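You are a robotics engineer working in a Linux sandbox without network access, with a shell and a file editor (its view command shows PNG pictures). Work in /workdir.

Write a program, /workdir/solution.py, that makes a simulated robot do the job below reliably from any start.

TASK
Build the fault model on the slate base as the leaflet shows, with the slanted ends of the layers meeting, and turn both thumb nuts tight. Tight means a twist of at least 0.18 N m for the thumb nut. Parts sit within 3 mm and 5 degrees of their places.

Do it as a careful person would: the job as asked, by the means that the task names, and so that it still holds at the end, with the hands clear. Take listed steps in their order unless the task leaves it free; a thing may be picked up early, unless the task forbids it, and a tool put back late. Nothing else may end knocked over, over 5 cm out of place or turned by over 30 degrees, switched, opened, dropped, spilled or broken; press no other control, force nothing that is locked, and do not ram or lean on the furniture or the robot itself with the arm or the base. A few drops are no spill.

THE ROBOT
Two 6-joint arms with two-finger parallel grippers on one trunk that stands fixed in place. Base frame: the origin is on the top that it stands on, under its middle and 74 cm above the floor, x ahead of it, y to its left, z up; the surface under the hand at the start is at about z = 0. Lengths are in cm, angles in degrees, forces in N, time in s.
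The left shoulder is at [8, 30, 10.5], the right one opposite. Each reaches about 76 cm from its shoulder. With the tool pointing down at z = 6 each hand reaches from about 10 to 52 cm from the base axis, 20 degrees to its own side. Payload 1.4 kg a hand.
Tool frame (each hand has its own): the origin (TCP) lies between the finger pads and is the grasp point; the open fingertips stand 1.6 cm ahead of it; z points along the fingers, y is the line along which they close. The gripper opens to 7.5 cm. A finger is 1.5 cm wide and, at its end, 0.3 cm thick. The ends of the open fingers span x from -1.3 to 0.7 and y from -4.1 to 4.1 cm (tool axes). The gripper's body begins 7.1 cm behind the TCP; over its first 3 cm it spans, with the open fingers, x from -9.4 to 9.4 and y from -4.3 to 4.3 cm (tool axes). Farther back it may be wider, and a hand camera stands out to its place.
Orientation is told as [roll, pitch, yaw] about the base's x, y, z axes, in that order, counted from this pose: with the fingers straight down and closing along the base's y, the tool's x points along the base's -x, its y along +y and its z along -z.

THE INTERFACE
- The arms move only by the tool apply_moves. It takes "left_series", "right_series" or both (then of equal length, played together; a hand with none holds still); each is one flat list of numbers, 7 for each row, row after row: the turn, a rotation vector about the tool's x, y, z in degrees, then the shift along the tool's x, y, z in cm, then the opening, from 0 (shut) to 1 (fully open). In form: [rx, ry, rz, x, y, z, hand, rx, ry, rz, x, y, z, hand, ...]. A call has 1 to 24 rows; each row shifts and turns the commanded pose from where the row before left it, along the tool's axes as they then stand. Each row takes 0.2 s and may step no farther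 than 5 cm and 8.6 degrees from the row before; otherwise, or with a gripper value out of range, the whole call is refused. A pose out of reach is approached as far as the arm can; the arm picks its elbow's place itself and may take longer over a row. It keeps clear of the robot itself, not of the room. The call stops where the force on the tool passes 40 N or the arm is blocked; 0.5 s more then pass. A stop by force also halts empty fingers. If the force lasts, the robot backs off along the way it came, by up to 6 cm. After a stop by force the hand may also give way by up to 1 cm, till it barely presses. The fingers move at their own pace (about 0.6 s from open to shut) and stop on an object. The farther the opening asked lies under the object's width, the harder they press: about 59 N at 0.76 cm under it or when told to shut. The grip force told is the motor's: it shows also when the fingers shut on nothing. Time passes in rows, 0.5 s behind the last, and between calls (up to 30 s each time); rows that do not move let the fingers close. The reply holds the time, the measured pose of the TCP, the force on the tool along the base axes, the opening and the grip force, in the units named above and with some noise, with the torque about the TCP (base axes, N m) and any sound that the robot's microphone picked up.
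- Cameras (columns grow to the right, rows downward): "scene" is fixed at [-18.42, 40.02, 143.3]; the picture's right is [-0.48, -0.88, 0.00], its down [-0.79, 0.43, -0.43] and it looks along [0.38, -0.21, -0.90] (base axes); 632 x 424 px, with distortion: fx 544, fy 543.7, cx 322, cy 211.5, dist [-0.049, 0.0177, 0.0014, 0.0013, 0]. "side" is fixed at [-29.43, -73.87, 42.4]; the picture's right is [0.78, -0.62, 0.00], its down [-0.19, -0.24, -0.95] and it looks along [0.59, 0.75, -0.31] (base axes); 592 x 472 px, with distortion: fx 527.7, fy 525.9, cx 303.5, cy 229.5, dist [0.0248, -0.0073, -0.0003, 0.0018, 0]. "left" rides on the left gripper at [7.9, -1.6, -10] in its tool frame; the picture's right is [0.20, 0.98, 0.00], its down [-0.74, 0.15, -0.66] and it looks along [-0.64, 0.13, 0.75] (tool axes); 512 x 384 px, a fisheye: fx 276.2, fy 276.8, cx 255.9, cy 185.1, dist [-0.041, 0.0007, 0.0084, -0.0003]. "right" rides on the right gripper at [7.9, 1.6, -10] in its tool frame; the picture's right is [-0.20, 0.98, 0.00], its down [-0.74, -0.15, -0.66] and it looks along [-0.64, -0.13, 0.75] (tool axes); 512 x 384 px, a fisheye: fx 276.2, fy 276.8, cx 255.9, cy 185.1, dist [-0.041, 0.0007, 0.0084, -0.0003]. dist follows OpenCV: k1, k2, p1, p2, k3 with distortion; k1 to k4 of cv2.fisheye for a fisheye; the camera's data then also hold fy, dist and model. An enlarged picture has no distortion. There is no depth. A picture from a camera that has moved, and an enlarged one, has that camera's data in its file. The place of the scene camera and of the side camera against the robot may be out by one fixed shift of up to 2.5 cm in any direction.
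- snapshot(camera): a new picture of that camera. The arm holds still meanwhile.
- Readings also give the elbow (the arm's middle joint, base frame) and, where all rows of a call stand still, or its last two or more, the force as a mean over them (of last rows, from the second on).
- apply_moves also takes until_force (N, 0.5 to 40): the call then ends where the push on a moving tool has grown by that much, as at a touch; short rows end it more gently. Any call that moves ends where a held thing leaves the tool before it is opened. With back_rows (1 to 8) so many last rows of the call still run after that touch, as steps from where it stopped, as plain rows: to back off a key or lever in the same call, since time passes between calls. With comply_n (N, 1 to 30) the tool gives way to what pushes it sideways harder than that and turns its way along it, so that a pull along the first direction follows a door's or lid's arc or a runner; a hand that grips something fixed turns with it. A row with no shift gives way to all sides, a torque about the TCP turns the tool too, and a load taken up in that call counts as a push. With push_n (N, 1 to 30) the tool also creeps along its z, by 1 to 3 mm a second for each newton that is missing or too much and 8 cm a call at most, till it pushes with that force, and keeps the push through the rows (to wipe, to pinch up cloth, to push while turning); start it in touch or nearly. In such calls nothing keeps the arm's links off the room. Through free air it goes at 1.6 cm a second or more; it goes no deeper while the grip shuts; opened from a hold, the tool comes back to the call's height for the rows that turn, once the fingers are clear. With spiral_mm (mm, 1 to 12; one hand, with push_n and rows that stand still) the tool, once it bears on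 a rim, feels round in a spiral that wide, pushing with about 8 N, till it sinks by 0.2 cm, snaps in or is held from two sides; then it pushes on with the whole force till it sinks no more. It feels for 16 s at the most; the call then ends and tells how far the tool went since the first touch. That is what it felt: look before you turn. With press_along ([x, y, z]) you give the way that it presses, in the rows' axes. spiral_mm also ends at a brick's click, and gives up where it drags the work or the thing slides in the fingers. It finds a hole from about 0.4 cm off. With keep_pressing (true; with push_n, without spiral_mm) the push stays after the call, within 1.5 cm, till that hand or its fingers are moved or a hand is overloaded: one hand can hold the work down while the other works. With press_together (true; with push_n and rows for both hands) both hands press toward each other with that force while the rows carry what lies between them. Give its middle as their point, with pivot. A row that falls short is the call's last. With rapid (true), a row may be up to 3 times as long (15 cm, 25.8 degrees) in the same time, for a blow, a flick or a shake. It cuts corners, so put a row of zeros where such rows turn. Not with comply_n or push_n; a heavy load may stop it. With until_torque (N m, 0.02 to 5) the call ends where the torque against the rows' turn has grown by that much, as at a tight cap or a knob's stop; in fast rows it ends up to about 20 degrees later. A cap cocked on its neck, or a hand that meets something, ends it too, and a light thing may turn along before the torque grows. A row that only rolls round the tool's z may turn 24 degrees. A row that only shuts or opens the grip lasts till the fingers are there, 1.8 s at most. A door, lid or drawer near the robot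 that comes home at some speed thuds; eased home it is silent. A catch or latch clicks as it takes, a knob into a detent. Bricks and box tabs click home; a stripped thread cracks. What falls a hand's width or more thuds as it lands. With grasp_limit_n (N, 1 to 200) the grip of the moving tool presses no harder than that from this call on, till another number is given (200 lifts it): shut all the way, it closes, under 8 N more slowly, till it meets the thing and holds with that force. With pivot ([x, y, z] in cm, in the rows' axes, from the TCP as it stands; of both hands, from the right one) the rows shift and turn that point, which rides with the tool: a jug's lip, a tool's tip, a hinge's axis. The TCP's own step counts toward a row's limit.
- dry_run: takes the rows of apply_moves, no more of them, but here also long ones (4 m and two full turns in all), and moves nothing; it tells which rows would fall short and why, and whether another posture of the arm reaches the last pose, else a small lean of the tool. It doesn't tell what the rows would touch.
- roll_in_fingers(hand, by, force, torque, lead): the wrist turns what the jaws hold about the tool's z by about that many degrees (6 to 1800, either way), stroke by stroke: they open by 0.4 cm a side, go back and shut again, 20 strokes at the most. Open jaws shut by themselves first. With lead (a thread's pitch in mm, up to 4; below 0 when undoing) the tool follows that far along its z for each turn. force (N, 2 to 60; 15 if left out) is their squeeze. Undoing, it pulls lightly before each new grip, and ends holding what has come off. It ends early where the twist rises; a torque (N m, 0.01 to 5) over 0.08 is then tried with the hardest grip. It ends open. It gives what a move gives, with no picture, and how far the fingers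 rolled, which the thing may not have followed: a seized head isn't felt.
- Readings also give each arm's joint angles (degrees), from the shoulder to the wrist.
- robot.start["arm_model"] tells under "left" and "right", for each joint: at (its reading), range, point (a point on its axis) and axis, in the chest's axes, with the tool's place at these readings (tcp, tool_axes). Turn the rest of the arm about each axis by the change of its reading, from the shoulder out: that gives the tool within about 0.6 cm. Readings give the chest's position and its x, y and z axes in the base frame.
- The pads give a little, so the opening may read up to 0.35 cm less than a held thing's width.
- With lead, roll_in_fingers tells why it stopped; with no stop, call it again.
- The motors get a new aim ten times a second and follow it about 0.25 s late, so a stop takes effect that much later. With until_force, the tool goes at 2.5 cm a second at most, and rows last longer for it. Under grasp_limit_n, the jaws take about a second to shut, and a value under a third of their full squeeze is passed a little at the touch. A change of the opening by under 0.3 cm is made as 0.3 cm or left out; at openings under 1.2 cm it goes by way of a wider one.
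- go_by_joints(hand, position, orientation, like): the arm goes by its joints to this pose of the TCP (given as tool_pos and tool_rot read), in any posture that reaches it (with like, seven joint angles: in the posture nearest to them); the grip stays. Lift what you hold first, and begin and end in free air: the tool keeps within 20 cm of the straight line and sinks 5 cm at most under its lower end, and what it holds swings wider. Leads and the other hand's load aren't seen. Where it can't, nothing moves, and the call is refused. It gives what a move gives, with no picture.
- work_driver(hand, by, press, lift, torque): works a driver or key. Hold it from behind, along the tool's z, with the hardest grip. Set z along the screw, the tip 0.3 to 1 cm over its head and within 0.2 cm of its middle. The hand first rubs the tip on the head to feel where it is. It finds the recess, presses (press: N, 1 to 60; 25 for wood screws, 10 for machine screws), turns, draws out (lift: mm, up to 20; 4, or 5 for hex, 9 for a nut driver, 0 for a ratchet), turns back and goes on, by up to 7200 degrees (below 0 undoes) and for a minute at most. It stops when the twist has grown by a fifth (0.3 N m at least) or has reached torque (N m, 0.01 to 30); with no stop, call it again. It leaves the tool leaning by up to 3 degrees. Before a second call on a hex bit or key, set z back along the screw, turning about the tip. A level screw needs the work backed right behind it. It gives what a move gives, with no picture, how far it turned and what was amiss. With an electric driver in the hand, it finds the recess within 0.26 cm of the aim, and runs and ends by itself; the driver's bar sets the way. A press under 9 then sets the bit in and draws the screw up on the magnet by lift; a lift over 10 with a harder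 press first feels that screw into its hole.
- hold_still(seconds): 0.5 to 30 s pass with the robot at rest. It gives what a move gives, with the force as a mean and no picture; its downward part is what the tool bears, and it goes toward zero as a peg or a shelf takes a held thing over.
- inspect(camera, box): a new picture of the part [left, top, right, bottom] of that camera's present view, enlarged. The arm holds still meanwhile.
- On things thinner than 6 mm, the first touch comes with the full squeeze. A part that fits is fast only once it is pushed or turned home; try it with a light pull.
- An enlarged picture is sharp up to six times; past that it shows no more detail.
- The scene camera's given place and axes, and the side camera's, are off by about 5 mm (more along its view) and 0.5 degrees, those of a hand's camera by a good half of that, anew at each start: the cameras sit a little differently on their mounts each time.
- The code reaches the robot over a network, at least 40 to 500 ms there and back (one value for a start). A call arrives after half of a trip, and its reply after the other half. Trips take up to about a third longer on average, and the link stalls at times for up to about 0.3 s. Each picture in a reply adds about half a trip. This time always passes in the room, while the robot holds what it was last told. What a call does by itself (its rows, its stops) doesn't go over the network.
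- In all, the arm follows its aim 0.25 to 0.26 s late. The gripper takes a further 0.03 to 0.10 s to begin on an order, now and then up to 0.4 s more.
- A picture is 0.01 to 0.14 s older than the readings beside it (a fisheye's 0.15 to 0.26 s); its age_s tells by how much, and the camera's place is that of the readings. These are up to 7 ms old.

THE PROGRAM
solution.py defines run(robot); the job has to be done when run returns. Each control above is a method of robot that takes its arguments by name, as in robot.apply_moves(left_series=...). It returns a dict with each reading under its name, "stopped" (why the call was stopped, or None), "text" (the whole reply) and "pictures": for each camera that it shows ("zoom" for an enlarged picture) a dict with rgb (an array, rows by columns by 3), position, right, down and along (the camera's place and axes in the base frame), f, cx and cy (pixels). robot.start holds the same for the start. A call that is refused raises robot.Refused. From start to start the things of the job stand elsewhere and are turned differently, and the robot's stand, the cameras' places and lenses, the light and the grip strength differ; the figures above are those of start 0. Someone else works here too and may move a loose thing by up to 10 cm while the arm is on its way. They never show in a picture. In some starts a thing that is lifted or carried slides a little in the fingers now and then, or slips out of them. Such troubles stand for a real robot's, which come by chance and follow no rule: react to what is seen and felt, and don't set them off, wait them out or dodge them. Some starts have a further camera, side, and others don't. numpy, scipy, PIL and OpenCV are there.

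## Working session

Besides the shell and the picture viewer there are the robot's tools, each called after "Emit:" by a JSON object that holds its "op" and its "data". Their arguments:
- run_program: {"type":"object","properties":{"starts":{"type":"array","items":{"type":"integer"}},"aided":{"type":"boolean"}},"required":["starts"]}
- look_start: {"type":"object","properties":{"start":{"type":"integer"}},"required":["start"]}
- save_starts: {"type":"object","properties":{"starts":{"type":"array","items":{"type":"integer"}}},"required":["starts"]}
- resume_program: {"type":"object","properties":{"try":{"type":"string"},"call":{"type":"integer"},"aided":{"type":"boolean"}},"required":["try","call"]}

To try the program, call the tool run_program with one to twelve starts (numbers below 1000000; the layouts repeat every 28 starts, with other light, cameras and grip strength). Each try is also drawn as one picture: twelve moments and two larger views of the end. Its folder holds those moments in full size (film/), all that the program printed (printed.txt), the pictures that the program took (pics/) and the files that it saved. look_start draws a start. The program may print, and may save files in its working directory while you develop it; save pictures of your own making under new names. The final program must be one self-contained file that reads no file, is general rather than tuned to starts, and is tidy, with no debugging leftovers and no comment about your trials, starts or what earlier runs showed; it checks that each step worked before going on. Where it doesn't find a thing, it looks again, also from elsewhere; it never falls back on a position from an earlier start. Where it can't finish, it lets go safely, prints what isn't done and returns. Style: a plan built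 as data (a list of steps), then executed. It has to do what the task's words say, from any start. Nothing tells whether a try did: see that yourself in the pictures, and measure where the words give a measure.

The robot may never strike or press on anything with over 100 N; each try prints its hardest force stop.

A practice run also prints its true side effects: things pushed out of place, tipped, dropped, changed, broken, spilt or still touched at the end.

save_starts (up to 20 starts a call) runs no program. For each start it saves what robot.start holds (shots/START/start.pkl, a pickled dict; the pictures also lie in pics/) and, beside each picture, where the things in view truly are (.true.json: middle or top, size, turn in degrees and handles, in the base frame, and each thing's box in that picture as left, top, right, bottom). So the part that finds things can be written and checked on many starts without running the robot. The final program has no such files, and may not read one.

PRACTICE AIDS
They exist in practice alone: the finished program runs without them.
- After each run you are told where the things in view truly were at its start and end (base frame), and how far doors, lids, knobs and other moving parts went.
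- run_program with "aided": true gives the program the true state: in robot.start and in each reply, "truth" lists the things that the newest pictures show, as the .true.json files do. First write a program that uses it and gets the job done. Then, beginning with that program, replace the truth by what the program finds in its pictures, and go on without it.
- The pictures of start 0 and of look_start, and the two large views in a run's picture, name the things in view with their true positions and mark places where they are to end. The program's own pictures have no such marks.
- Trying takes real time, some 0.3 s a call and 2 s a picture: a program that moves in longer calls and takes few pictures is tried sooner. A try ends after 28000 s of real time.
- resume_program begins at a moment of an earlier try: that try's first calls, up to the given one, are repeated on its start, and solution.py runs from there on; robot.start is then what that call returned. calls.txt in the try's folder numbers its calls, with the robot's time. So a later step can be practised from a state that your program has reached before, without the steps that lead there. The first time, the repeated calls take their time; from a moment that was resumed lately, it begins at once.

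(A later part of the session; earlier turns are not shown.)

```bash
cd /workdir && wc -l src/*.py && cat src/m_plan.py src/x_drop.py src/x_dev.py
```

```text
   156 src/a_geom.py
    60 src/b_cam.py
   249 src/c_shapes.py
   181 src/d_fit.py
    88 src/e_room.py
   194 src/f_calib.py
   301 src/g_arm.py
   167 src/h_room.py
   199 src/i_afind.py
    88 src/i_calibrate.py
   181 src/j_skills.py
   134 src/k_layers.py
   159 src/l_nuts.py
    91 src/m_plan.py
    40 src/x_base.py
    27 src/x_col.py
    83 src/x_dev.py
    34 src/x_drop.py
    31 src/x_exp1.py
    32 src/x_exp10.py
    36 src/x_exp11.py
    38 src/x_exp12.py
    28 src/x_exp2.py
    38 src/x_exp3.py
    52 src/x_exp4.py
    21 src/x_exp5.py
    25 src/x_exp6.py
    45 src/x_exp7.py
    27 src/x_exp8.py
    15 src/x_exp9.py
  2820 total
# ---------------------------------------------------------------- the job

ATTEMPTS = 8


def draw_back(room, arm):
    """Open a hand that holds nothing, and lift it straight out of the work."""
    thing = arm.load
    if thing and abs(arm.opening - thing.shape.width) > 0.6:
        print("The %s has left the fingers." % thing.name)
        arm.load = None
        if thing in room.layers and room.base.placed:
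            miss = offset(room.base.T @ thing.shape.seat, arm.tool @ inv(arm.grasp))
            if np.hypot(*miss[3:5]) < 1.0 and miss[5] + thing.shape.floor < INNER_TOP:
                thing.base, thing.seat = room.base, thing.shape.seat
    if not arm.load and arm.aperture == 0:
        arm.set_jaws(min(FULL_OPENING, arm.opening + 1.5))
    at_rods = not room.base.placed or np.hypot(*(arm.tool[:2, 3] - room.base.centre[:2])) < 17
    rise = (HOVER if at_rods else LIFT) + FINGER_REACH + 0.5 - arm.tool[2, 3]
    if rise > 0.5:
        arm.trim, start = np.zeros(3), arm.tool
        pivot = (start @ inv(arm.grasp) if arm.load else start)[:3, 3]
        path = [arm.eased(shift(z=z) @ start, pivot + z * UP) for z in np.linspace(0, rise, 2 + int(rise / 1.2))[1:]]
        arm.follow([T for T in path if T is not None])


def recover(room):
    """Get both hands empty and clear of the work, and see anew where things are."""
    room.rest(1.0)
    for arm in room.arms:
        draw_back(room, arm)
    search(room, [room.base])
    for arm in room.arms:
        if arm.load:
            room.see_load(room.snapshot(arm), 9 * IN_FINGERS)
            set_down(room, arm)
            park(arm)


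def look_round(room):
    for arm in room.arms:
        draw_back(room, arm)
    find(room, room.base, room.leaflet)


def find_parts(room):
    if room.missing():
        search(room, room.missing())


def stand_clear(room):
    for arm in room.arms:
        park(arm)


def make_plan(room):
    """The steps in the leaflet's order, each as its words, what does it, and with what."""
    return ([("find the base and the leaflet", look_round, ())]
            + [("get to know the %s arm" % arm.side, calibrate, (arm,)) for arm in room.arms]
            + [("read the base's label", read_label, ()), ("find the parts", find_parts, ())]
            + [("put the %s on its rods" % layer.name, build_layer, (layer,)) for layer in room.layers]
            + [("screw the %s thumb nut tight" % name, fasten, (side,)) for name, side in (("left", -1), ("right", 1))]
            + [("take the hands clear", stand_clear, ())])


def perform(room, words, action, arguments):
    """Carry out a step, beginning anew with empty hands after any trouble; whether it worked."""
    for attempt in range(ATTEMPTS):
        log("==", words, attempt, room.reading["time_s"], "real", round(time.time() - DEV["t0"]))  # dev
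        try:
            if attempt:
                recover(room)
            action(room, *arguments)
            return True
        except Exception as trouble:
            print("Trouble with the step to %s: %s" % (words, trouble))
            log("TROUBLE", room.reading["time_s"], trouble if isinstance(trouble, Trouble) else traceback.format_exc())  # dev
            checkpoint(room)  # dev
    return False


def run(robot):
    room = Room(robot)
    plan = make_plan(room)
    for number, step in enumerate(plan):
        if not perform(room, *step):
            perform(room, "let go", recover, ())
            print("Not done: " + "; ".join(words for words, _, _ in plan[number:]) + ".")
            return
        checkpoint(room)  # dev
    print("The fault model is built and both thumb nuts are tight.")
DEV.update(rng=None,dropped=set(),hazard=1/55)
_send=Arm.send
def true_of(room,thing,near):
    ts=[t for t in room.robot.snapshot(camera='scene')['truth'] if t['name']==thing.kind]
    if thing in room.layers: ts=[t for t in ts if abs(max(t['size'])-(SQUARE_END-min(thing.shape.ends)))<0.12] or ts
    return [(t['centre'],t['yaw'],t.get('tilt')) for t in ts]
def send(self,rows,**options):
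    if DEV['rng'] is None: DEV['rng']=np.random.default_rng(int(abs(sum(self.room.robot.start['left_tool_pos'])*1000)))
    thing=self.load
    if thing and self.aperture==0 and thing not in DEV['dropped'] and len(rows)>1:
        k=DEV['rng'].geometric(DEV['hazard']*(1 if len(rows)>3 else 0.3))
        if k<=len(rows):
            DEV['dropped'].add(thing)
            rows=rows[:k-1]+[(r[0][:6]+[(thing.shape.width+0.7)/7.5],*r[1:]) for r in rows[k-1:k+1]]
            _send(self,rows); self.room.rest(1.0); _send(self,self.jaw_row(0.0))
            log('DROP',thing.name,self.tool[:3,3],'rel',apply(inv(self.room.base.T),self.tool[:3,3])); DEV['last']=thing
            return 'the held thing left the tool'
    return _send(self,rows,**options)
Arm.send=send
_recover=recover
def recover(room):
    try: _recover(room)
    finally:
        thing=DEV.pop('last',None)
        if thing and 'truth' in room.robot.start: log('LANDED',thing.name,true_of(room,thing,None),'found',thing.placed)
ATTEMPTS=3
def run(robot):
    room=Room(robot)
    for step in make_plan(room):
        if not perform(room,*step):
            log('SKIPPED',step[0]); perform(room,'let go',recover,())
            DEV['skips']=DEV.get('skips',0)+1
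            if DEV['skips']>3: return
        checkpoint(room)
import pickle, time, traceback
np.set_printoptions(precision=2,suppress=True,linewidth=190)
LOG=open('log.txt','w')
DEV={'n':0,'room':None}
def log(*a): print(*a,file=LOG,flush=True)
def note_move(arm,reply,stopped):
    heard=[l for l in reply['text'].split('\n') if l and ('reach' in l or not l.startswith(('left','right','time_s','chest','truth','stopped')))]
    if stopped or heard: log('   !!',reply['time_s'],arm.side,stopped,heard)
def note_fit(view,thing,fit):
    if not hasattr(view,'fits'): view.fits=[]
    view.fits.append((thing.name,fit))
    if not hasattr(view,'no'):
        DEV['n']+=1; view.no=DEV['n']
    if not fit.count: return
    if not hasattr(view,'canvas'): view.canvas=cv2.resize(view.rgb,None,fx=2,fy=2,interpolation=cv2.INTER_CUBIC)
    px=view.pixels(apply(fit.T,fit.marks[:,:3]))
    for p,s in zip(px,fit.found):
        cv2.circle(view.canvas,tuple(int(round(v*16)) for v in ((p+0.5)*2-0.5)),16,(0,255,0) if s>0.4 else (255,0,0),-1,cv2.LINE_AA,4)
    cv2.putText(view.canvas,'%.2f'%fit.score,tuple(int(v) for v in px.mean(0)*2),0,0.6,(255,255,0),2)
    cv2.imwrite('fit_%03d.jpg'%view.no,view.canvas[...,::-1],[cv2.IMWRITE_JPEG_QUALITY,80])
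    log('      fit',view.no,view.arm.side if view.arm else 'scene',thing.name,round(fit.score,2),fit.count)
def note_grasp(arm,grasp):
    log('   in hand',offset(inv(grasp),inv(arm.grasp)),'opening',arm.opening)
def note_truth(room,arm,tag,thing=None):
    if tag!="released": return
    if 'truth' not in room.robot.start: return
    thing=thing or arm.load
    r=room.robot.snapshot(camera=arm.side)
    W=arm.tool@inv(arm.grasp) if arm.load else thing.T
    B=[t for t in r['truth'] if t['name']=='slate base']
    c=apply(W,thing.shape.middle)
    ts=[t for t in r['truth'] if t['name']==' '.join(thing.name.split()[-2:])]
    if ts and B:
        t=min(ts,key=lambda t:np.linalg.norm(t['centre']-c)); TB=flat(*B[0]['centre'][:2],yaw_of(room.base.T))
        log('   truth',tag,'est',apply(inv(room.base.T),c),round(tilt_of(W),1),'true',apply(inv(TB),t['centre']),t['tilt'],'base',B[0]['centre'],B[0]['yaw'],B[0]['tilt'],'t',room.reading['time_s'])
def from_truth(room,things):
    nuts=list(room.nuts)
    for t in things:
        T=flat(*t['centre'][:2],t['yaw'])
        if t['name']=='slate base': room.base.spot=Spot(room.estimate,T,0.3,1)
        elif t['name']=='leaflet': room.leaflet.spot=Spot(room.estimate,T,0.3,1)
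        elif t['name']=='thumb nut' and nuts: nuts.pop(0).spot=Spot(room.estimate,T,0.3,1)
        elif t['name'].endswith(' layer'):
            l=min([l for l in room.layers if l.shape.colour==t['name'].split()[0]],key=lambda l:abs(SQUARE_END-min(l.shape.ends)-t['size'][0]))
            l.spot=Spot(room.estimate,T@turn(z=180 if l.shape.side<0 else 0)@shift(-l.shape.middle[0]),0.3,1)
def note_base(room,T): log('   base local',offset(room.base.T,T))
def save_room(room,name):
    class P(pickle.Pickler):
        def persistent_id(s,o): return o.__name__ if isinstance(o,type) and globals().get(o.__name__) is o else ('ROBOT' if o is room.robot else None)
    room.reading={k:v for k,v in room.reading.items() if k!='pictures'}
    P(open(name,'wb')).dump(room); log('saved',name,'t',room.reading['time_s'])
def load_room(robot,name):
    class U(pickle.Unpickler):
        def persistent_load(s,k): return robot if k=='ROBOT' else globals()[k]
    room=U(open(name,'rb')).load()
    for t in room.things:
        fresh=Layer(t.shape.side,t.shape.level) if isinstance(t.shape,Layer) else type(t.shape)()
        t.shape.__dict__=fresh.__dict__
    room.guarded=[(b,np.eye(4)) for b in guarded_bodies([a.kin.foot for a in room.arms])]
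    for a in room.arms:
        if not hasattr(a,'refused'): a.refused=np.zeros((0,6))
    return room
def truth_search(room):
    ts=[t for t in room.robot.snapshot(camera='scene')['truth'] if t['name']!='thumb nut' or (abs(t['centre'][1])<75 and 0<t['centre'][0]<70)]
    nuts=[n for n in room.nuts if not n.base]
    for t in ts:
        T=flat(*t['centre'][:2],t['yaw'])
        if t['centre'][2]>2: continue
        if t['name']=='thumb nut' and nuts: nuts.pop(0).spot=Spot(room.estimate,T,0.3,1)
        elif t['name'].endswith(' layer'):
            l=min([l for l in room.layers if l.shape.colour==t['name'].split()[0]],key=lambda l:abs(SQUARE_END-min(l.shape.ends)-t['size'][0]))
            T=T@turn(z=180 if l.shape.side<0 else 0)@shift(-l.shape.middle[0])
            if not l.spot or gap(T,l.T)[0]>0.8: l.spot=Spot(room.estimate,T,0.3,1); log('  refound',l.name,t['centre'],t['tilt'])
DEV['t0']=time.time()
def checkpoint(room):
    room.rest(); DEV['cp']=DEV.get('cp',0)+1
    save_room(room,'room%02d.pkl'%DEV['cp'])
import builtins
def print(*a,**k):
    if 'file' in k: return builtins.print(*a,**k)
    s=' '.join(map(str,a))
    if s.startswith('The fault') or s.startswith('Not done'): builtins.print(s[:90])
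    else: log('PRINT',s)
```

```bash
cd /workdir && cat src/a_geom.py src/b_cam.py src/c_shapes.py
```

```text
import cmath
import copy
import functools
import itertools
import math

import numpy as np
import cv2
from scipy import ndimage
from scipy.spatial import ConvexHull
from scipy.spatial.distance import cdist
from scipy.spatial.transform import Rotation

# ---------------------------------------------------------------- geometry
# A pose is a 4 x 4 matrix, in cm.

DOWN = np.diag([-1.0, 1.0, -1.0])
UP = np.array([0.0, 0.0, 1.0])


def pose(R=None, p=(0, 0, 0)):
    T = np.eye(4)
    if R is not None:
        T[:3, :3] = R
    T[:3, 3] = p
    return T


def shift(x=0.0, y=0.0, z=0.0):
    return pose(None, (x, y, z))


def rot(vector):
    """Rotation matrix of a rotation vector in degrees."""
    return cv2.Rodrigues(np.radians(np.asarray(vector, float)))[0]


def rotvec(R):
    return Rotation.from_matrix(R[:3, :3]).as_rotvec(degrees=True)


def turn(x=0.0, y=0.0, z=0.0):
    return pose(rot((x, y, z)))


def inv(T):
    R = T[:3, :3].T
    return pose(R, -R @ T[:3, 3])


def apply(T, points):
    return np.asarray(points, float) @ T[:3, :3].T + T[:3, 3]


def flat(x, y, yaw, z=0.0):
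    return pose(rot((0, 0, yaw)), (x, y, z))


def yaw_of(T):
    return np.degrees(np.arctan2(T[1, 0], T[0, 0]))


def tilt_of(T):
    return np.degrees(np.arccos(np.clip(T[2, 2], -1, 1)))


def wrap(angle):
    return (angle + 180.0) % 360.0 - 180.0


def gap(A, B):
    """Distance and angle between two poses."""
    cos = (np.trace(A[:3, :3].T @ B[:3, :3]) - 1) / 2
    return np.linalg.norm(A[:3, 3] - B[:3, 3]), np.degrees(np.arccos(np.clip(cos, -1, 1)))


def blend(A, B, t):
    R = A[:3, :3] @ rot(t * rotvec(A[:3, :3].T @ B[:3, :3]))
    return pose(R, (1 - t) * A[:3, 3] + t * B[:3, 3])


def tool_pose(reading, side):
    R = Rotation.from_euler("xyz", reading[side + "_tool_rot"], degrees=True).as_matrix()
    return pose(R @ DOWN, reading[side + "_tool_pos"])


class Kinematics:
    """One arm: a turning foot, three parallel hinges, a side hinge and a roll.

    Joint values count from the posture with the upper arm upright and the tool down.
    """

    USED = [0, 1, 3, 4, 5, 6]
    ZERO = np.array([0.0, 0.0, 90.0, 90.0, 90.0, 0.0])
    AXES = np.array([[0, 0, 1], [0, 1, 0], [0, 1, 0], [0, 1, 0], [1, 0, 0], [0, 0, 1]], float)

    def __init__(self, model, chest):
        at = np.array(model["at"])[self.USED]
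        T, points, signs = np.eye(4), [], []
        for k, i in enumerate(self.USED):
            point, axis = np.array(model["point"][i]) + chest, np.array(model["axis"][i])
            points.append(apply(T, point))
            signs.append(np.sign(T[:3, :3] @ axis @ self.AXES[k]))
            R = rot(axis * (self.ZERO[k] - at[k]))
            T = T @ pose(R, point - R @ point)
        self.signs = np.array(signs)
        self.limits = np.sort((np.array(model["range"])[self.USED] - self.ZERO[:, None]) * self.signs[:, None])
        self.points = np.array(points)
        self.points[:, 1] = points[0][1]
        self.points[4] = self.points[5] = (points[5][0], points[0][1], points[4][2])
        self.foot = self.points[0]
        self.home = pose(DOWN, apply(T, np.array(model["tcp"]) + chest))
        self.home[1, 3] = self.foot[1]
        self.wrist = apply(inv(self.home), self.points[4])

    def joints(self, reading):
        return (np.array(reading)[self.USED] - self.ZERO) * self.signs

    def frames(self, q):
        """How each link is moved from the zero posture; q may hold many postures."""
        angle = np.radians(q)[..., None, None]
        K = np.cross(np.eye(3), self.AXES[:, None])
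        R = np.eye(3) + np.sin(angle) * K + (1 - np.cos(angle)) * (K @ K)
        T = np.tile(np.eye(4), R.shape[:-2] + (1, 1))
        T[..., :3, :3], T[..., :3, 3] = R, self.points - (R @ self.points[:, :, None])[..., 0]
        for i in range(1, 6):
            T[..., i, :, :] = T[..., i - 1, :, :] @ T[..., i, :, :]
        return T

    def forward(self, q):
        return self.frames(q)[..., 5, :, :] @ self.home

    def inverse(self, T):
        """Joint values for a tool pose, or None where the arm is too short."""
        P = self.points
        W = T[:3, :3] @ self.wrist + T[:3, 3]
        dx, dy = W[0] - P[0, 0], W[1] - P[0, 1]
        swing = math.atan2(dy, dx)
        c, s = math.cos(swing), math.sin(swing)
        M = np.array([[c, s, 0], [-s, c, 0], [0, 0, 1]]) @ T[:3, :3] @ DOWN
        side = math.asin(max(-1.0, min(1.0, -M[1, 2])))
        pitch, roll = math.atan2(M[0, 2], M[2, 2]), math.atan2(M[1, 0], M[1, 1])
        upper, fore, hand = (complex(d[2], d[0]) for d in np.diff(P[1:5], axis=0))
        reach = complex(W[2] - P[1, 2], math.hypot(dx, dy) - P[1, 0] + P[0, 0]) - hand * cmath.exp(1j * pitch)
        cos = (abs(reach) ** 2 - abs(upper) ** 2 - abs(fore) ** 2) / (2 * abs(upper) * abs(fore))
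        if abs(cos) >= 1:
            return None
        elbow = math.acos(cos) - cmath.phase(fore / upper)
        shoulder = cmath.phase(reach / (upper + fore * cmath.exp(1j * elbow)))
        return np.degrees([swing, shoulder, elbow, pitch - shoulder - elbow, side, roll])

    def margin(self, q):
        """Degrees that the tightest joint has to spare; a nearly stretched elbow counts as tight."""
        if q is None:
            return -90.0
        return min((q - self.limits[:, 0]).min(), (self.limits[:, 1] - q).min(), q[2] + 62.0)
# ---------------------------------------------------------------- cameras


class View:
    """A picture with its lens; T is the camera's pose (x right, y down, z along)."""

    def __init__(self, picture):
        self.rgb = np.ascontiguousarray(picture["rgb"])
        self.levels = self.rgb.astype(np.float32)
        self.height, self.width = self.rgb.shape[:2]
        u, _, v = np.linalg.svd(np.array([picture["right"], picture["down"], picture["along"]], float).T)
        self.T = pose(u @ v, picture["position"])
        self.f = np.array([picture["f"], picture.get("fy", picture["f"])], float)
        self.centre = np.array([picture["cx"], picture["cy"]], float)
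        self.model = picture.get("model")
        self.dist = np.array(picture["dist"], float) if self.model else None
        self.blur = 1.0 if self.model else 1.3

    def pixels(self, local):
        """Pixels of points that are given in the camera's own frame."""
        local = np.asarray(local, float)
        xy, z = local[..., :2], local[..., 2:]
        if self.model == "fisheye":
            r = np.maximum(np.linalg.norm(xy, axis=-1, keepdims=True), 1e-9)
            a = np.arctan2(r, z)
            k, a2 = self.dist, a * a
            xy = xy / r * a * (1 + a2 * (k[0] + a2 * (k[1] + a2 * (k[2] + a2 * k[3]))))
        else:
            xy = xy / np.maximum(z, 1e-3)
            if self.model:
                k1, k2, p1, p2, k3 = self.dist
                x, y = xy[..., 0], xy[..., 1]
                r2 = x * x + y * y
                gain = 1 + r2 * (k1 + r2 * (k2 + r2 * k3))
                xy = np.stack([x * gain + 2 * p1 * x * y + p2 * (r2 + 2 * x * x),
                               y * gain + p1 * (r2 + 2 * y * y) + 2 * p2 * x * y], -1)
        return xy * self.f + self.centre

    def project(self, points):
        return self.pixels(apply(inv(self.T), points))

    def rays(self, pixels):
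        """Unit directions, in the camera's own frame, of pixels."""
        pixels = np.asarray(pixels, float).reshape(-1, 2)
        xy = (pixels - self.centre) / self.f
        if self.model == "fisheye":
            r = np.maximum(np.linalg.norm(xy, axis=1, keepdims=True), 1e-9)
            a, k = r.copy(), self.dist
            for _ in range(8):
                a2 = a * a
                a = r / (1 + a2 * (k[0] + a2 * (k[1] + a2 * (k[2] + a2 * k[3]))))
            return np.hstack([xy / r * np.sin(a), np.cos(a)])
        if self.model:
            xy = cv2.undistortPoints(xy[:, None], np.eye(3), self.dist)[:, 0]
        out = np.hstack([xy, np.ones((len(xy), 1))])
        return out / np.linalg.norm(out, axis=1, keepdims=True)

    def on_plane(self, pixels, z=0.0):
        rays = self.rays(pixels) @ self.T[:3, :3].T
        return self.T[:3, 3] + rays * ((z - self.T[2, 3]) / rays[:, 2:])
# ---------------------------------------------------------------- the kit
# The base's frame lies on the table under its middle, x along the rods, the label toward -y.
# A layer's frame lies on its underside at the inner hole, x toward its square end.

SLATE_TOP = 2.2
SLATE_OUTLINE = ((13.46, 5.945, 0.2), (13.435, 5.915, 2.15))
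INNER_ROD, OUTER_ROD = 5.2, 9.0
INNER_TOP, OUTER_TOP = 13.4, 12.6
ROD_RADIUS = 0.29
WIDTH = 4.6
SQUARE_END = 5.3
HOLE_RADIUS = 0.375
SLANT = math.tan(math.radians(25))
FAULT_GAP = 0.08
THICKNESS = {"pink": 2.4, "red": 1.6, "black": 1.3, "blue": 1.6, "cream": 2.0, "yellow": 2.4, "green": 1.3}
STACKS = {-1: ("pink", "red", "black", "blue", "cream", "green"),
          1: ("red", "black", "blue", "cream", "yellow", "green")}
MODEL_TOP = SLATE_TOP + sum(THICKNESS[colour] for colour in STACKS[1])
NUT_RADIUS, NUT_FACE, NUT_HOLE, NUT_BOSS, NUT_HEIGHT = 1.3, 1.18, 0.325, 0.52, 1.45
FINGER_REACH, FINGER_HALF = 1.6, 0.65


def grasp_pose(along, lift, lean, way=1):
    """The tool's pose in a thing's frame, with the fingertips at along and lift.

    The camera is on the side of way * x, and the hand leans toward it.
    """
    return (shift(along, 0, lift + FINGER_HALF * abs(math.sin(math.radians(lean)))) @ turn(z=90 + 90 * way)
            @ pose(DOWN) @ turn(y=-lean) @ shift(z=-FINGER_REACH))


class Solid:
    """The convex hull of some points."""

    def __init__(self, corners):
        self.corners = np.array(corners, float)
        self.planes = np.unique(np.round(ConvexHull(self.corners).equations, 5) + 0.0, axis=0)

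    def height(self, points):
        """How far points lie outside the nearest face; below zero inside."""
        return (points @ self.planes[:, :3].T + self.planes[:, 3]).max(-1)

    def hides(self, eye, points, grow=0.0):
        start = self.planes[:, :3] @ eye + self.planes[:, 3] - grow
        slope = (points - eye) @ self.planes[:, :3].T
        slope = np.where(np.abs(slope) < 1e-9, 1e-9, slope)
        t = -start / slope
        enter = np.where(slope < 0, t, 0).max(1)
        return enter < np.where(slope > 0, t, 1).min(1)

    def edges(self):
        on = np.abs(self.corners @ self.planes[:, :3].T + self.planes[:, 3]) < 1e-3
        pairs = itertools.combinations(range(len(self.corners)), 2)
        return [(self.corners[i], self.corners[j], self.planes[on[i] & on[j]])
                for i, j in pairs if (on[i] & on[j]).sum() == 2]


def box(x, y, z):
    return Solid(list(itertools.product(x, y, z)))


def line_marks(a, b, step, weight=1.0):
    """Rows of point, direction and weight along a straight edge."""
    a, b = np.asarray(a, float), np.asarray(b, float)
    length = np.linalg.norm(b - a)
    n = max(1, int(length / step))
    t = (np.arange(n)[:, None] + 0.75) / (n + 0.5)
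    return np.hstack([a + t * (b - a), np.tile(np.r_[(b - a) / length, weight], (n, 1))])


def arc_marks(centre, radius, n, weight=1.0, middle=0.0, span=2 * np.pi):
    a = middle + span * ((np.arange(n) + 0.5) / n - 0.5)
    c, s, o = np.cos(a), np.sin(a), np.zeros(n)
    return np.c_[centre[0] + radius * c, centre[1] + radius * s, centre[2] + o, -s, c, o, o + weight]


def flank_marks(eye, x, lower, upper, step, weight=1.0):
    """Both outlines of an upright cone or cylinder; lower and upper are (radius, height)."""
    toward = math.atan2(eye[1], eye[0] - x)
    half = math.acos(min(0.9, lower[0] / max(math.hypot(eye[1], eye[0] - x), 1e-6)))
    return [line_marks(*[(x + r * math.cos(a), r * math.sin(a), z) for r, z in (lower, upper)], step, weight)
            for a in (toward - half, toward + half)]


def dots(xs, ys, z):
    return np.array([(x, y, z) for x in xs for y in ys], float)


def border(x0, x1, y, z):
    """Points round a level rectangle."""
    return np.vstack([dots(np.linspace(x0 + 1, x1 - 1, 6), (-y, y), z), dots((x0, x1), np.linspace(1 - y, y - 1, 4), z)])


class Shape:
    """How a thing is searched for.

    By colour: it has tints, and points inside and around its face; it needs a share of bare table around it and
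    a share of itself in sight; pitch, headings and ways_round are the poses to try.
    By its edges: marks gives points on them; clear is the share of them that a good fit finds; those at an x
    below telling tell it from its likes.
    """

    bare, in_sight, pitch, headings, ways_round = 0.35, 0.8, 0.8, range(-90, 90, 10), (0,)
    clear, telling, has_ends = 0.55, math.inf, True


class Block(Shape):
    """A flat-faced thing."""

    def __init__(self, solid):
        self.solid, self.solids = solid, [solid]
        self.edges = solid.edges()
        points = np.vstack([solid.corners] + [line_marks(a, b, 1.5)[:, :3] for a, b, _ in self.edges])
        self.balls = np.c_[points, np.zeros(len(points))]

    def outline(self, eye, step):
        marks = []
        for a, b, planes in self.edges:
            facing = (planes[:, :3] @ eye + planes[:, 3]) / np.linalg.norm(eye - (a + b) / 2)
            if facing.max() > 0.04:
                marks.append(line_marks(a, b, step, 0.6 if facing.min() > 0.04 else 1.0))
        return marks


class Layer(Block):
    """One stratum; side is -1 for the leaflet's left block and 1 for its right one."""

    clear, ways_round = 0.7, (0, 180)
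    width, apertures = WIDTH, (7.2, 6.0)

    def __init__(self, side, level):
        self.side, self.level, self.colour = side, level, STACKS[side][level]
        self.name = "%s %s layer" % ("left" if side < 0 else "right", self.colour)
        self.top = THICKNESS[self.colour]
        self.floor = SLATE_TOP + sum(THICKNESS[colour] for colour in STACKS[side][:level])
        middle = (SLATE_TOP + MODEL_TOP) / 2
        ends = [FAULT_GAP - INNER_ROD + side * SLANT * (middle - self.floor - z) for z in (0, self.top)]
        profile = [(ends[0], 0), (ends[1], self.top), (SQUARE_END, self.top), (SQUARE_END, 0)]
        super().__init__(Solid([(x, y, z) for x, z in profile for y in (-WIDTH / 2, WIDTH / 2)]))
        self.ends = ends  # dev
        self.tints, self.telling = (self.colour,), max(ends) + 0.01
        self.inside = dots(np.linspace(max(ends) + 0.5, SQUARE_END - 0.5, 6), (-1.7, -0.9, 0.9, 1.7), self.top)
        self.around = border(min(ends) - 1, SQUARE_END + 1, WIDTH / 2 + 1, self.top / 2)
        self.middle = np.array([(min(ends) + SQUARE_END) / 2, 0, self.top / 2])
        self.seat = flat(side * INNER_ROD, 0, 0 if side > 0 else 180, self.floor)

    def carrying_grasps(self):
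        reach = (SQUARE_END - self.telling) / 2 - 1.3
        return [grasp_pose((SQUARE_END + self.telling) / 2 + way * share * reach, self.top / 5, lean, way)
                for share in (0, 0.5, -0.5, 1, -1) for lean in (15, 0, 30, 45, -10, -20, -30) for way in (1, -1)]

    def holes(self, eye):
        z = self.top if eye[2] > self.top else 0.0
        return [arc_marks((x, 0, z), HOLE_RADIUS, 12, 1.5) for x in (0, OUTER_ROD - INNER_ROD)]

    def marks(self, eye, step):
        return np.vstack(self.outline(eye, step) + self.holes(eye))


class Base(Block):
    """The slate with its four rods."""

    name, tints = "slate base", ("black",)
    in_sight, pitch = 0.6, 1.5
    haunt = box((22, 90), (-36, 36), (0, INNER_TOP + 0.2))
    inside = np.vstack([border(-12.3, 12.3, 4.8, SLATE_TOP), border(-11.3, 11.3, 3.6, SLATE_TOP)])
    around = border(-14.8, 14.8, 7.3, SLATE_TOP / 2)
    middle = np.array([0, 0, SLATE_TOP / 2])

    def __init__(self):
        super().__init__(Solid([(u * x, v * y, z) for x, y, z in SLATE_OUTLINE for u in (-1, 1) for v in (-1, 1)]))
        self.solids += [box((side * x - 0.3, side * x + 0.3), (-0.3, 0.3), (0, top)) for side in (-1, 1)
                        for x, top in ((INNER_ROD, INNER_TOP), (OUTER_ROD, OUTER_TOP))]

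    def rods(self, eye, step):
        marks = []
        for x, top, cone, tip in ((INNER_ROD, INNER_TOP, 0.1, 0.2), (OUTER_ROD, OUTER_TOP, 0.45, 0.13)):
            for side in (-1, 1):
                marks += flank_marks(eye, side * x, (ROD_RADIUS, SLATE_TOP), (ROD_RADIUS, top - cone), step, 0.5)
                away = math.atan2(-eye[1], side * x - eye[0])
                marks.append(arc_marks((side * x, 0, top - 0.05), tip, 3, 1.0, away, 2.4))
                marks.append(arc_marks((side * x, 0, SLATE_TOP), ROD_RADIUS, 3, 0.7, away + np.pi, 2.4))
        return marks

    def marks(self, eye, step):
        return np.vstack(self.outline(eye, step) + self.rods(eye, step))


class Stud(Shape):
    """The threaded end of an inner rod, in the base's frame."""

    has_ends = False

    def __init__(self, side):
        self.middle = np.array([side * INNER_ROD, 0, INNER_TOP])

    def marks(self, eye, step):
        x = self.middle[0]
        flanks = flank_marks(eye, x, (ROD_RADIUS, MODEL_TOP + 0.15), (ROD_RADIUS, INNER_TOP - 0.1), step / 1.5)
        return np.vstack(flanks + [arc_marks(self.middle, 0.2, 16)])


class Nut(Shape):
    """A knurled disc on a boss; its frame lies under the boss."""

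    name, tints = "thumb nut", ("amber", "yellow", "cream")
    bare, in_sight, pitch, headings, has_ends = 0.7, 0.9, 0.5, (0,), False
    inside, around = (arc_marks((0, 0, z), radius, 10)[:, :3] for radius, z in ((0.8, NUT_HEIGHT), (2.2, 0.7)))
    top, clear, width, apertures = NUT_HEIGHT, 0.6, 2 * NUT_RADIUS, (5.0, 4.0)
    middle = np.array([0, 0, (NUT_BOSS + NUT_HEIGHT) / 2])

    def __init__(self):
        rims = np.vstack([arc_marks((0, 0, z), NUT_RADIUS, 12)[:, :3] for z in (0, NUT_HEIGHT)])
        self.solid = Solid(rims)
        self.solids = [self.solid]
        self.balls = np.c_[rims, np.zeros(len(rims))]

    def carrying_grasps(self):
        return [turn(z=heading) @ grasp_pose(-0.1, 0.3, lean) for lean in (20, 0, 40, -15, -30) for heading in range(0, 360, 30)]

    def marks(self, eye, step):
        toward, n = math.atan2(eye[1], eye[0]), int(np.clip(8 / step, 16, 60))
        face, hole = (0, 0, NUT_HEIGHT), arc_marks((0, 0, NUT_HEIGHT), NUT_HOLE, n // 2, 1.0)
        if step < 0.25:
            return np.vstack([arc_marks(face, NUT_FACE, n), hole, arc_marks((0, 0, NUT_BOSS), NUT_RADIUS - 0.06, n // 4, 0.3, toward, 2.4)])
        rim = (0, 0, NUT_HEIGHT - 0.07)
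        marks = [hole, arc_marks(rim, NUT_RADIUS - 0.05, n // 2, 1.0, toward + np.pi, np.pi)]
        if np.hypot(*eye[:2]) > 0.15 * eye[2]:
            marks += flank_marks(eye, 0, (NUT_RADIUS, NUT_BOSS), (NUT_RADIUS, NUT_HEIGHT - 0.1), step)
        return np.vstack(marks + [arc_marks((0, 0, NUT_BOSS), NUT_RADIUS - 0.05, n // 2, 0.8, toward, 2.8)])


class Leaflet(Shape):
    """A board that leans back from its front edge, at -y."""

    name, tints = "leaflet", ("cream",)
    bare, in_sight, pitch, headings = 0.01, 0.45, 1.5, range(-120, -59, 4)
    haunt = box((58, 90), (-55, 55), (0, 27))
    FACE = np.array([(-21, -9.65, 0), (21, -9.65, 0), (21, 4.5, 26.5), (-21, 4.5, 26.5)])
    middle = FACE.mean(0)

    def __init__(self):
        self.solid = Solid(np.vstack([self.FACE, [(-21, 9.65, 0), (21, 9.65, 0)]]))
        self.solids = [self.solid]
        rim = self.marks(None, 4.0)[:, :3] - self.middle
        self.inside, self.around = self.middle + 0.94 * rim, self.middle + 1.09 * rim

    def marks(self, eye, step):
        return np.vstack([line_marks(a, b, step) for a, b in zip(self.FACE, np.roll(self.FACE, 1, 0))])
```

```bash
cd /workdir && cat src/d_fit.py src/e_room.py src/f_calib.py
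```

```text
# ---------------------------------------------------------------- fitting outlines to pictures


def nudge(d):
    """The pose of a small turn (degrees) and shift."""
    return pose(rot(d[:3]), d[3:])


def offset(A, B):
    D = inv(A) @ B
    return np.r_[rotvec(D), D[:3, 3]]


def adjoint(T):
    """Carries a small turn and shift out of frame T."""
    R, A = T[:3, :3], np.zeros((6, 6))
    A[:3, :3] = A[3:, 3:] = R
    A[3:, :3] = np.cross(np.eye(3), T[:3, 3]) @ R * (np.pi / 180)
    return A


def leeway(*deviations):
    """The covariance of independent turns about, and shifts along, a frame's axes."""
    return np.diag(np.square(deviations))


def sample(image, pixels):
    pixels = np.asarray(pixels, np.float32)
    return cv2.remap(image, pixels[..., 0], pixels[..., 1], cv2.INTER_LINEAR, borderMode=cv2.BORDER_REPLICATE)


def in_picture(view, pixels, border=3):
    x, y = pixels[..., 0], pixels[..., 1]
    inside = (x > border) & (y > border) & (x < view.width - 1 - border) & (y < view.height - 1 - border)
    if view.model == "fisheye":
        inside &= np.hypot(x - view.width / 2, y - view.height / 2) < 0.53 * view.width
    return inside


def unhidden(view, points, blockers):
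    """Which points (camera frame) a view shows."""
    keep = in_picture(view, view.pixels(points)) & (points[:, 2] > 1)
    for solid, at, grow in blockers:
        back = inv(at)
        keep &= ~solid.hides(back[:3, 3], apply(back, points), grow)
    return keep


def visible_marks(view, shape, T, blockers, spacing):
    """Marks on the edges of a shape at pose T (camera frame) that no blocker hides."""
    eye = inv(T)[:3, 3]
    marks = shape.marks(eye, spacing * np.linalg.norm(eye - shape.middle) / view.f[0])
    return marks[unhidden(view, apply(T, marks[:, :3]), blockers)]


def marks_in_view(view, marks, T):
    pixels = view.pixels(apply(T, marks[:, :3]))
    along = view.pixels(apply(T, marks[:, :3] + 0.02 * marks[:, 3:6])) - pixels
    along /= np.maximum(np.linalg.norm(along, axis=1, keepdims=True), 1e-9)
    return pixels, along, along[:, ::-1] * (1, -1)


def find_steps(view, pixels, along, normal, reach, blur):
    """The steps in colour across each mark: their distances from it and their weights."""
    pad = int(4 * blur) + 2
    s = np.arange(-reach - pad, reach + pad + 0.1, 0.5)
    grid = pixels[:, None] + s[None, :, None] * normal[:, None]
    profile = np.mean([sample(view.levels, grid + t * blur * along[:, None]) for t in (-1.5, -0.5, 0.5, 1.5)], 0)
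    sharp, broad = (ndimage.gaussian_filter1d(profile, k * blur, axis=1, order=1) * blur * n
                    for k, n in ((1.2, 5.0), (4.0, 10.0)))
    slope = np.linalg.norm(sharp, axis=2)
    left, mid, right = slope[:, :-2], slope[:, 1:-1], slope[:, 2:]
    peak = (mid > left) & (mid >= right) & (np.abs(s[1:-1]) <= reach)
    where = s[1:-1] + 0.25 * (left - right) / np.minimum(left - 2 * mid + right, -1e-6)
    sharp, broad = (np.linalg.norm(g / (profile + 30), axis=2)[:, 1:-1] for g in (sharp, broad))
    power = np.sqrt(sharp * np.minimum(broad, 2 * sharp)) * peak
    best = np.argsort(-power, axis=1)[:, :5]
    power = np.take_along_axis(power, best, 1)
    return np.take_along_axis(where, best, 1) * (power > 0), power ** 2 / (power ** 2 + 0.12 ** 2)


class Fit:
    """A pose in the camera's frame, and what the picture tells about it; found is how well each mark met an edge.

    T respects the prior pose; free is where the picture alone would put it.
    """

    def __init__(self, T, free=None, information=None, marks=np.zeros((0, 7)), found=np.zeros(0)):
        self.T, self.free, self.information, self.marks, self.found = T, free, information, marks, found
        self.count, self.weights = len(marks), marks[:, 6] / (marks[:, 6].sum() + 1e-9)
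        self.score = self.weights @ found

    def evidence(self, shape):
        """Above zero where the edges that tell a shape from its likes were found."""
        return (self.weights * (self.found - 0.45))[self.marks[:, 0] < shape.telling].sum()

    def merit(self, shape):
        return self.score + 2 * self.evidence(shape)


def fit_edges(view, shape, T, prior, covariance, reach, blockers, blur):
    """Move a shape from pose T (camera frame) till its edges lie on those in the picture."""
    stiff = np.linalg.inv(covariance)
    fine = 0.8 * blur
    widths = [max(fine, w) for w in (reach / 1.5, reach / 2.5, reach / 4.5)] + [1.3 * fine, fine]
    for stage, width in enumerate(widths):
        marks = visible_marks(view, shape, T, blockers, 5 * blur)
        if len(marks) < 8:
            return Fit(T)
        pixels, along, normal = marks_in_view(view, marks, T)
        where, weight = find_steps(view, pixels, along, normal, max(reach if stage == 0 else 2.5 * width, 2.5), blur)
        J = np.stack([((view.pixels(apply(T @ nudge(d), marks[:, :3])) - pixels) * normal).sum(1) / 0.01
                      for d in 0.01 * np.eye(6)], 1)
        away, d = offset(prior, T), np.zeros(6)
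        for _ in range(5):
            miss = where - (J @ d)[:, None]
            pull = weight * np.exp(-0.5 * (miss / width) ** 2)
            total = pull.sum(1)
            w = marks[:, 6] * total / (total + 0.3) / width ** 2
            information = J.T @ (J * w[:, None])
            aim = (pull * miss).sum(1) / np.maximum(total, 1e-9)
            d += np.linalg.solve(information + stiff, J.T @ (w * aim) - stiff @ (away + d))
        T = T @ nudge(d)
    found = (weight * np.exp(-0.5 * ((where - (J @ d)[:, None]) / (1.5 * fine)) ** 2)).max(1)
    free = T @ nudge(np.linalg.solve(information + leeway(*[0.3] * 3, *[1.0] * 3), stiff @ (away + d)))
    return Fit(T, free, information, marks, found)


def edge_scores(view, marks, T, moves, blur):
    """How well the marks lie on edges for each move (camera frame) of the shape at pose T."""
    key = "tensor %.1f" % blur
    if not hasattr(view, key):
        smooth = cv2.GaussianBlur(np.log(view.levels + 30), (0, 0), blur)
        gx, gy = (cv2.Sobel(smooth, cv2.CV_32F, *d) * (0.3 * blur) for d in ((1, 0), (0, 1)))
        setattr(view, key, np.dstack([(gx * gx).sum(2), (gx * gy).sum(2), (gy * gy).sum(2)]))
    normal = marks_in_view(view, marks, T)[2]
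    points = np.einsum("kij,nj->kni", moves[:, :3, :3], apply(T, marks[:, :3])) + moves[:, None, :3, 3]
    pixels = view.pixels(points)
    g = sample(getattr(view, key), pixels)
    nx, ny = normal.T
    across = g[..., 0] * nx * nx + 2 * g[..., 1] * nx * ny + g[..., 2] * ny * ny
    across = np.maximum(0, 3 * across - 2 * (g[..., 0] + g[..., 2]))
    return np.average(across / (across + 0.15 ** 2) * in_picture(view, pixels), axis=1, weights=marks[:, 6])


def search_edges(view, shape, T, span, swivel, blockers, blur, count=3):
    """The best few poses of a shape within span pixels and swivel degrees (about its z) of pose T."""
    pitch = 2.0 * blur
    shifts = np.arange(-span, span + 0.1, pitch)
    centre = apply(T, shape.middle)
    right = np.cross((0, 1, 0), centre)
    right /= np.linalg.norm(right)
    down = np.cross(centre, right) / np.linalg.norm(centre)
    grid = np.stack(np.meshgrid(shifts, shifts, indexing="ij"), -1).reshape(-1, 2) / view.f[0]
    moves = np.tile(np.eye(4), (len(grid), 1, 1))
    moves[:, :3, :3] = Rotation.from_rotvec(grid[:, :1] * down + grid[:, 1:] * right).as_matrix()
    poses = [T @ shift(*shape.middle) @ turn(z=a) @ shift(*-shape.middle)
             for a in np.linspace(-swivel, swivel, 1 + 2 * int(np.ceil(swivel / 3.0)))]
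    scores = np.zeros((len(poses), len(shifts), len(shifts)))
    for k, P in enumerate(poses):
        marks = visible_marks(view, shape, P, blockers, 8 * blur)
        if len(marks) >= 8:
            scores[k] = edge_scores(view, marks, P, moves, 1.6 * blur).reshape(scores.shape[1:])
    peaks = (scores * (scores == ndimage.maximum_filter(scores, 5))).ravel()
    return [moves[i % len(moves)] @ poses[i // len(moves)] for i in np.argsort(-peaks)[:count]]


def locate(view, shape, T, covariance, blockers=()):
    """The best fit of a shape that is expected at pose T (camera frame) with the given covariance."""
    centre = apply(T, shape.middle)
    across = np.eye(3) - np.outer(centre, centre) / (centre @ centre)
    J = across @ T[:3, :3] @ adjoint(shift(*-shape.middle))[3:]
    scale = view.f[0] / np.linalg.norm(centre)
    span = 2.5 * scale * math.sqrt(np.linalg.eigvalsh(J @ covariance @ J.T)[-1])
    swivel = min(2.0 * math.sqrt(covariance[2, 2]), 15.0) if shape.has_ends else 0.0
    blur = view.blur
    starts = [(T, 2.5 * blur), (T, np.clip(span, 5 * blur, 9 * blur))]
    if span > 7 * blur or swivel > 3:
        starts += [(S, 6 * blur) for S in search_edges(view, shape, T, span, swivel, blockers, max(1.5 * blur, span / 24))]
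    return max((fit_edges(view, shape, S, T, covariance, reach, blockers, blur) for S, reach in starts),
               key=lambda fit: fit.score)
# ---------------------------------------------------------------- the robot's shape

FULL_OPENING = 7.5
CAMERA = np.array([7.9, 1.6, -10.0])


class Balls:
    """A body made of balls, given as rows of x, y, z and radius."""

    def __init__(self, rows):
        self.centres, self.radii = rows[:, :3], rows[:, 3]

    def height(self, points):
        return (cdist(points, self.centres) - self.radii).min(1)

    def hides(self, eye, points, grow=0.0):
        rays = points - eye
        length = np.linalg.norm(rays, axis=1, keepdims=True)
        along = rays / length @ (self.centres - eye).T
        nearest = np.clip(along, 0, length)
        beside = ((self.centres - eye) ** 2).sum(1) - 2 * along * nearest + nearest ** 2
        return (beside < (self.radii + grow) ** 2).any(1)


def chain(a, b, n):
    return np.linspace(np.array(a, float), np.array(b, float), n)


def moved(T, balls):
    """Balls carried to a pose, or to each of many."""
    centres = balls[:, :3] @ np.swapaxes(T[..., :3, :3], -1, -2) + T[..., None, :3, 3]
    return np.concatenate([centres, np.broadcast_to(balls[:, 3:], centres.shape[:-1] + (1,))], -1)


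@functools.lru_cache
def hand_balls(opening):
    """Balls in the tool's frame that cover the fingers, body, motor and camera."""
    y = opening / 2
    finger = np.vstack([chain((0.35, y + 0.2, 1.3, 0.3), (0.0, y + 1.1, -6.0, 1.3), 7),
                        chain((-0.5, y + 0.2, 1.3, 0.3), (-4.0, y + 0.9, -5.0, 1.3), 6),
                        chain((-6.3, y + 1.0, -6.4, 1.3), (-8.5, y + 1.0, -6.8, 1.3), 2)])
    body = [(x, v, -8.3, 1.4) for x in np.linspace(-8.4, -0.3, 6) for v in (-3.2, -1.6, 0, 1.6, 3.2)]
    rest = [(-4.4, 0, -11.5, 3.3), (-4.4, 0, -15, 3.6), (-8, 0, -10.5, 2), (8.3, 1.6, -10.6, 1.8),
            (8.3, -1.6, -10.6, 1.8)]
    return np.vstack([finger, finger * (1, -1, 1, 1), body, rest, chain((0, 0, -12, 1.2), (6, 0, -11.2, 1.6), 4)])


def hand_solids(opening):
    """The fingers and the gripper's body, as they block the hand camera's view."""
    outline = ((0.6, 1.6, 0.3), (-0.7, 1.6, 0.3), (0.9, -7, 2.3), (-6.6, -7, 2.3))
    fingers = [Solid([(x, side * (opening / 2 + t), z) for x, z, thick in outline for t in (0, thick)])
               for side in (-1, 1)]
    return fingers + [box((-9.4, 0.9), (-4.5, 4.5), (-20, -6.0))]


def link_balls(kin, frames):
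    """Balls along the upper arm, forearm and wrist."""
    shoulder, elbow, bend, wrist = kin.points[1:5]
    links = (chain((*shoulder, 5.5), (*elbow, 5.5), 5), chain((*elbow + (6, 0, 6), 5), (*bend, 4.5), 5),
             np.array([(*wrist, 5.5)]))
    return np.concatenate([moved(frames[..., i + 1, :, :], balls) for i, balls in enumerate(links)], -2)


def column(*rings):
    """The hull of level rings, each given as x, y, z and radius."""
    return Solid(np.vstack([arc_marks(ring[:3], ring[3], 10)[:, :3] for ring in rings]))


def fixed_solids(feet):
    """The camera's mast, and the arms' feet with their plates."""
    solids = [column((0, 0, 0, 5.7), (0, 0, 5, 5.7), (0, 0, 11, 3.7)), column((0, 0, 10, 2.9), (-22, 0, 60, 4.0))]
    for x, y, _ in feet:
        solids += [box((x - 3.8, x + 3.8), (y - 10.2, y + 10.2), (0, 0.4)), column((x, y, 0, 4.0), (x, y, 8, 4.0))]
    return solids


def guarded_bodies(feet):
    """About the space round its trunk and feet that the robot keeps its hands out of."""
    balls = [(0, 0, 3, 4.8), (0, 0, 11, 3.8), (-3, 0, 17, 3.8)] + [(x + 0.4, y, 9.8, 6.2) for x, y, _ in feet]
    return [Balls(np.array(balls))] + [box((x - 3.4, x + 4), (y - 11, y + 11), (-9, 6.7)) for x, y, _ in feet]


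def clearance(balls, obstacles):
    """How far each ball keeps off the obstacles, which are pairs of a body and its pose."""
    least = np.full(len(balls), 99.0)
    for body, T in obstacles:
        least = np.minimum(least, body.height(apply(inv(T), balls[:, :3])))
    return least - balls[:, 3]
# ---------------------------------------------------------------- what is not known exactly
# The cameras' places, the arms' true joint angles and the places of the things are estimated
# together from all sightings. The table's top is z = 0.


class Estimate:
    """All unknown numbers; the newest sightings are weighed anew each time, older ones are folded in."""

    WINDOW = 45

    def __init__(self):
        self.value, self.pull = np.zeros(0), np.zeros(0)
        self.information, self.covariance = np.zeros((0, 0)), np.zeros((0, 0))
        self.sightings, self.fresh = [], 0

    def add(self, guess, deviation):
        index, variance = len(self.value) + np.arange(len(guess)), np.square(deviation)
        self.value, self.pull = np.r_[self.value, guess], np.r_[self.pull, guess / variance]
        self.information, self.covariance = (np.pad(M, (0, len(guess))) for M in (self.information, self.covariance))
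        self.information[index, index], self.covariance[index, index] = 1 / variance, variance
        return index

    def tie(self, index, J, miss, deviation):
        """Know that a miss, which depends on some unknowns by J, is truly small."""
        self.information[np.ix_(index, index)] += J.T @ J / deviation ** 2
        self.pull[index] += J.T @ (J @ self.value[index] - miss) / deviation ** 2
        self.solve()

    @staticmethod
    def predict(eye, spot):
        """A spot's pose in a camera's frame, and how it depends on which unknowns."""
        (C, by_eye), (W, by_spot) = eye.model(), spot.model()
        return inv(C) @ W, adjoint(inv(W)) @ np.c_[-by_eye, by_spot], np.r_[eye.index, spot.index]

    def expect(self, eye, spot):
        T, J, index = self.predict(eye, spot)
        return T, J @ self.covariance[np.ix_(index, index)] @ J.T + eye.jitter(T)

    def record(self, eye, spot, fit):
        information = np.linalg.solve(3 * np.eye(6) + fit.information @ eye.jitter(fit.T), fit.information)
        self.sightings.append((eye, spot, fit.free, (information + information.T) / 2))
        self.fresh += 1

    def weigh_in(self, sighting, H, b, trusted=False):
        """Add a sighting to the normal equations; one that disagrees counts less."""
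        eye, spot, seen, information = sighting
        T, J, index = self.predict(eye, spot)
        miss = offset(seen, T)
        JW = J.T @ information / (1.0 if trusted else 1 + miss @ information @ miss / 12)
        H[np.ix_(index, index)] += JW @ J
        b[index] += JW @ (J @ self.value[index] - miss)

    def solve(self):
        for stage in range(6):
            H, b = self.information.copy(), self.pull.copy()
            for age, sighting in enumerate(reversed(self.sightings)):
                self.weigh_in(sighting, H, b, stage == 0 and age < self.fresh)
            self.covariance = np.linalg.inv(H)
            before, self.value = self.value, self.covariance @ b
            if stage and np.abs(self.value - before).max() < 0.03:
                break
        self.fresh = 0
        while len(self.sightings) > self.WINDOW:
            self.weigh_in(self.sightings.pop(0), self.information, self.pull)


class Spot:
    """Where a thing rests, for as long as nobody moves it."""

    def __init__(self, estimate, T, slack, swivel):
        self.estimate = estimate
        self.index = estimate.add((T[0, 3], T[1, 3], yaw_of(T)), (slack, slack, swivel))
        self.rest = inv(flat(*estimate.value[self.index])) @ T

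    def model(self):
        x, y, yaw = self.estimate.value[self.index]
        return flat(x, y, yaw) @ self.rest, adjoint(shift(x, y))[:, [3, 4, 2]]

    def turned_round(self):
        spot = copy.copy(self)
        spot.rest = self.rest @ turn(z=180)
        return spot


class Guess:
    """A pose that is only tried out."""

    index = np.zeros(0, int)

    def __init__(self, T):
        self.T = T

    def model(self):
        return self.T, np.zeros((6, 0))


def about(point, d):
    return shift(*point) @ nudge(d) @ shift(*-point)


class FixedEye:
    """The true pose of a picture from a fixed camera."""

    DEVIATION = (0.4, 0.4, 0.4, 1.4, 1.4, 1.4)

    def __init__(self, estimate, index, read):
        self.estimate, self.index, self.read = estimate, index, read

    def model(self):
        T = about(self.read[:3, 3], self.estimate.value[self.index]) @ self.read
        return T, adjoint(shift(*T[:3, 3]))

    @staticmethod
    def jitter(T):
        return leeway(0.15, 0.15, 0.15, 0.04, 0.04, 0.04)


class ArmModel:
    """How an arm truly stands at given motor angles: offsets, play, sag under its weight, foot, camera mount."""

    MASSES = np.array([1.3, 1.0, 0.45, 0.4, 0.7])
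    GRIPPER_CENTRE = (-3.5, 0.0, -9.0)
    GUESS = np.r_[np.zeros(6), (-0.13, 0.04, 0.05, 0.4, 0.85, 1.0), (0, -0.6, 0, 0, 0, 0), np.zeros(6)]
    DEVIATION = np.r_[(0.6, 0.7, 1.0, 3.0, 3.0, 3.0), (0.05, 0.03, 0.04, 0.2, 0.3, 0.6),
                      (0.5, 0.7, 0.3, 2.0, 2.0, 1.0), (0.25, 0.25, 0.25, 0.3, 0.3, 0.3)]

    def __init__(self, estimate, kin, q):
        """In the starting posture q the tool may be turned by degrees, but is shifted by millimetres only."""
        self.estimate, self.kin = estimate, kin
        self.index = estimate.add(self.GUESS, self.DEVIATION)
        T, J = HandEye(self, q, 0.0, kin.forward(q)).model()
        estimate.tie(self.index[:18], (adjoint(shift(*-T[:3, 3])) @ J)[3:, :18], (T - kin.forward(q))[:3, 3], 0.4)

    def errors(self):
        return self.estimate.value[self.index].reshape(4, 6)

    def stand(self):
        return about(self.kin.foot, self.errors()[2])

    def mount(self):
        return about(CAMERA * (1, 0, 1), self.errors()[3])

    def axes(self, frames):
        frames = np.array(frames)
        return (np.einsum("nij,nj->ni", frames[:, :3, :3], self.kin.AXES),
                np.einsum("nij,nj->ni", frames[:, :3, :3], self.kin.points) + frames[:, :3, 3])

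    def loads(self, q, play):
        """What makes each joint give: the way the foot last turned, and gravity's torques in N m."""
        frames = self.kin.frames(q)
        axes, points = self.axes(frames)
        gripper = apply(frames[5] @ self.kin.home, self.GRIPPER_CENTRE)
        centres = np.vstack([(points[1:4] + points[2:5]) / 2, points[4], gripper])
        levers = [self.MASSES[i:] @ (centres[i:] - points[i + 1]) for i in range(5)]
        return np.r_[play, (np.cross(levers, -0.0981 * UP) * axes[1:]).sum(1)]

    def true_joints(self, q, loads):
        offsets, give = self.errors()[:2]
        return q + offsets + give * loads

    def tool(self, q, play):
        return self.stand() @ self.kin.forward(self.true_joints(q, self.loads(q, play)))

    def motor_joints(self, T, play=0.0):
        """Motor angles that put the tool at a true pose, or None."""
        q = self.kin.inverse(inv(self.stand()) @ T)
        if q is None:
            return None
        offsets, give = self.errors()[:2]
        return q - offsets - give * self.loads(q - offsets, play)


class HandEye:
    """The true pose of a picture from a hand's camera."""

    def __init__(self, arm_model, q, play, read):
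        self.arm, self.index, self.q = arm_model, arm_model.index, q
        self.loads = arm_model.loads(q, play)
        self.on_tool = inv(arm_model.kin.forward(q)) @ read

    def model(self):
        arm = self.arm
        stand = arm.stand()
        frames = stand @ np.array(arm.kin.frames(arm.true_joints(self.q, self.loads)))
        axes, points = arm.axes(frames)
        joints = np.c_[axes, np.cross(points, axes) * (np.pi / 180)].T
        tool = frames[5] @ arm.kin.home
        J = np.c_[joints, joints * self.loads, adjoint(shift(*arm.kin.foot)), adjoint(tool @ shift(*CAMERA * (1, 0, 1)))]
        return tool @ arm.mount() @ self.on_tool, J

    @staticmethod
    def jitter(T):
        A = adjoint(inv(T))
        return A @ leeway(0.08, 0.08, 0.08, 0.03, 0.03, 0.03) @ A.T
```

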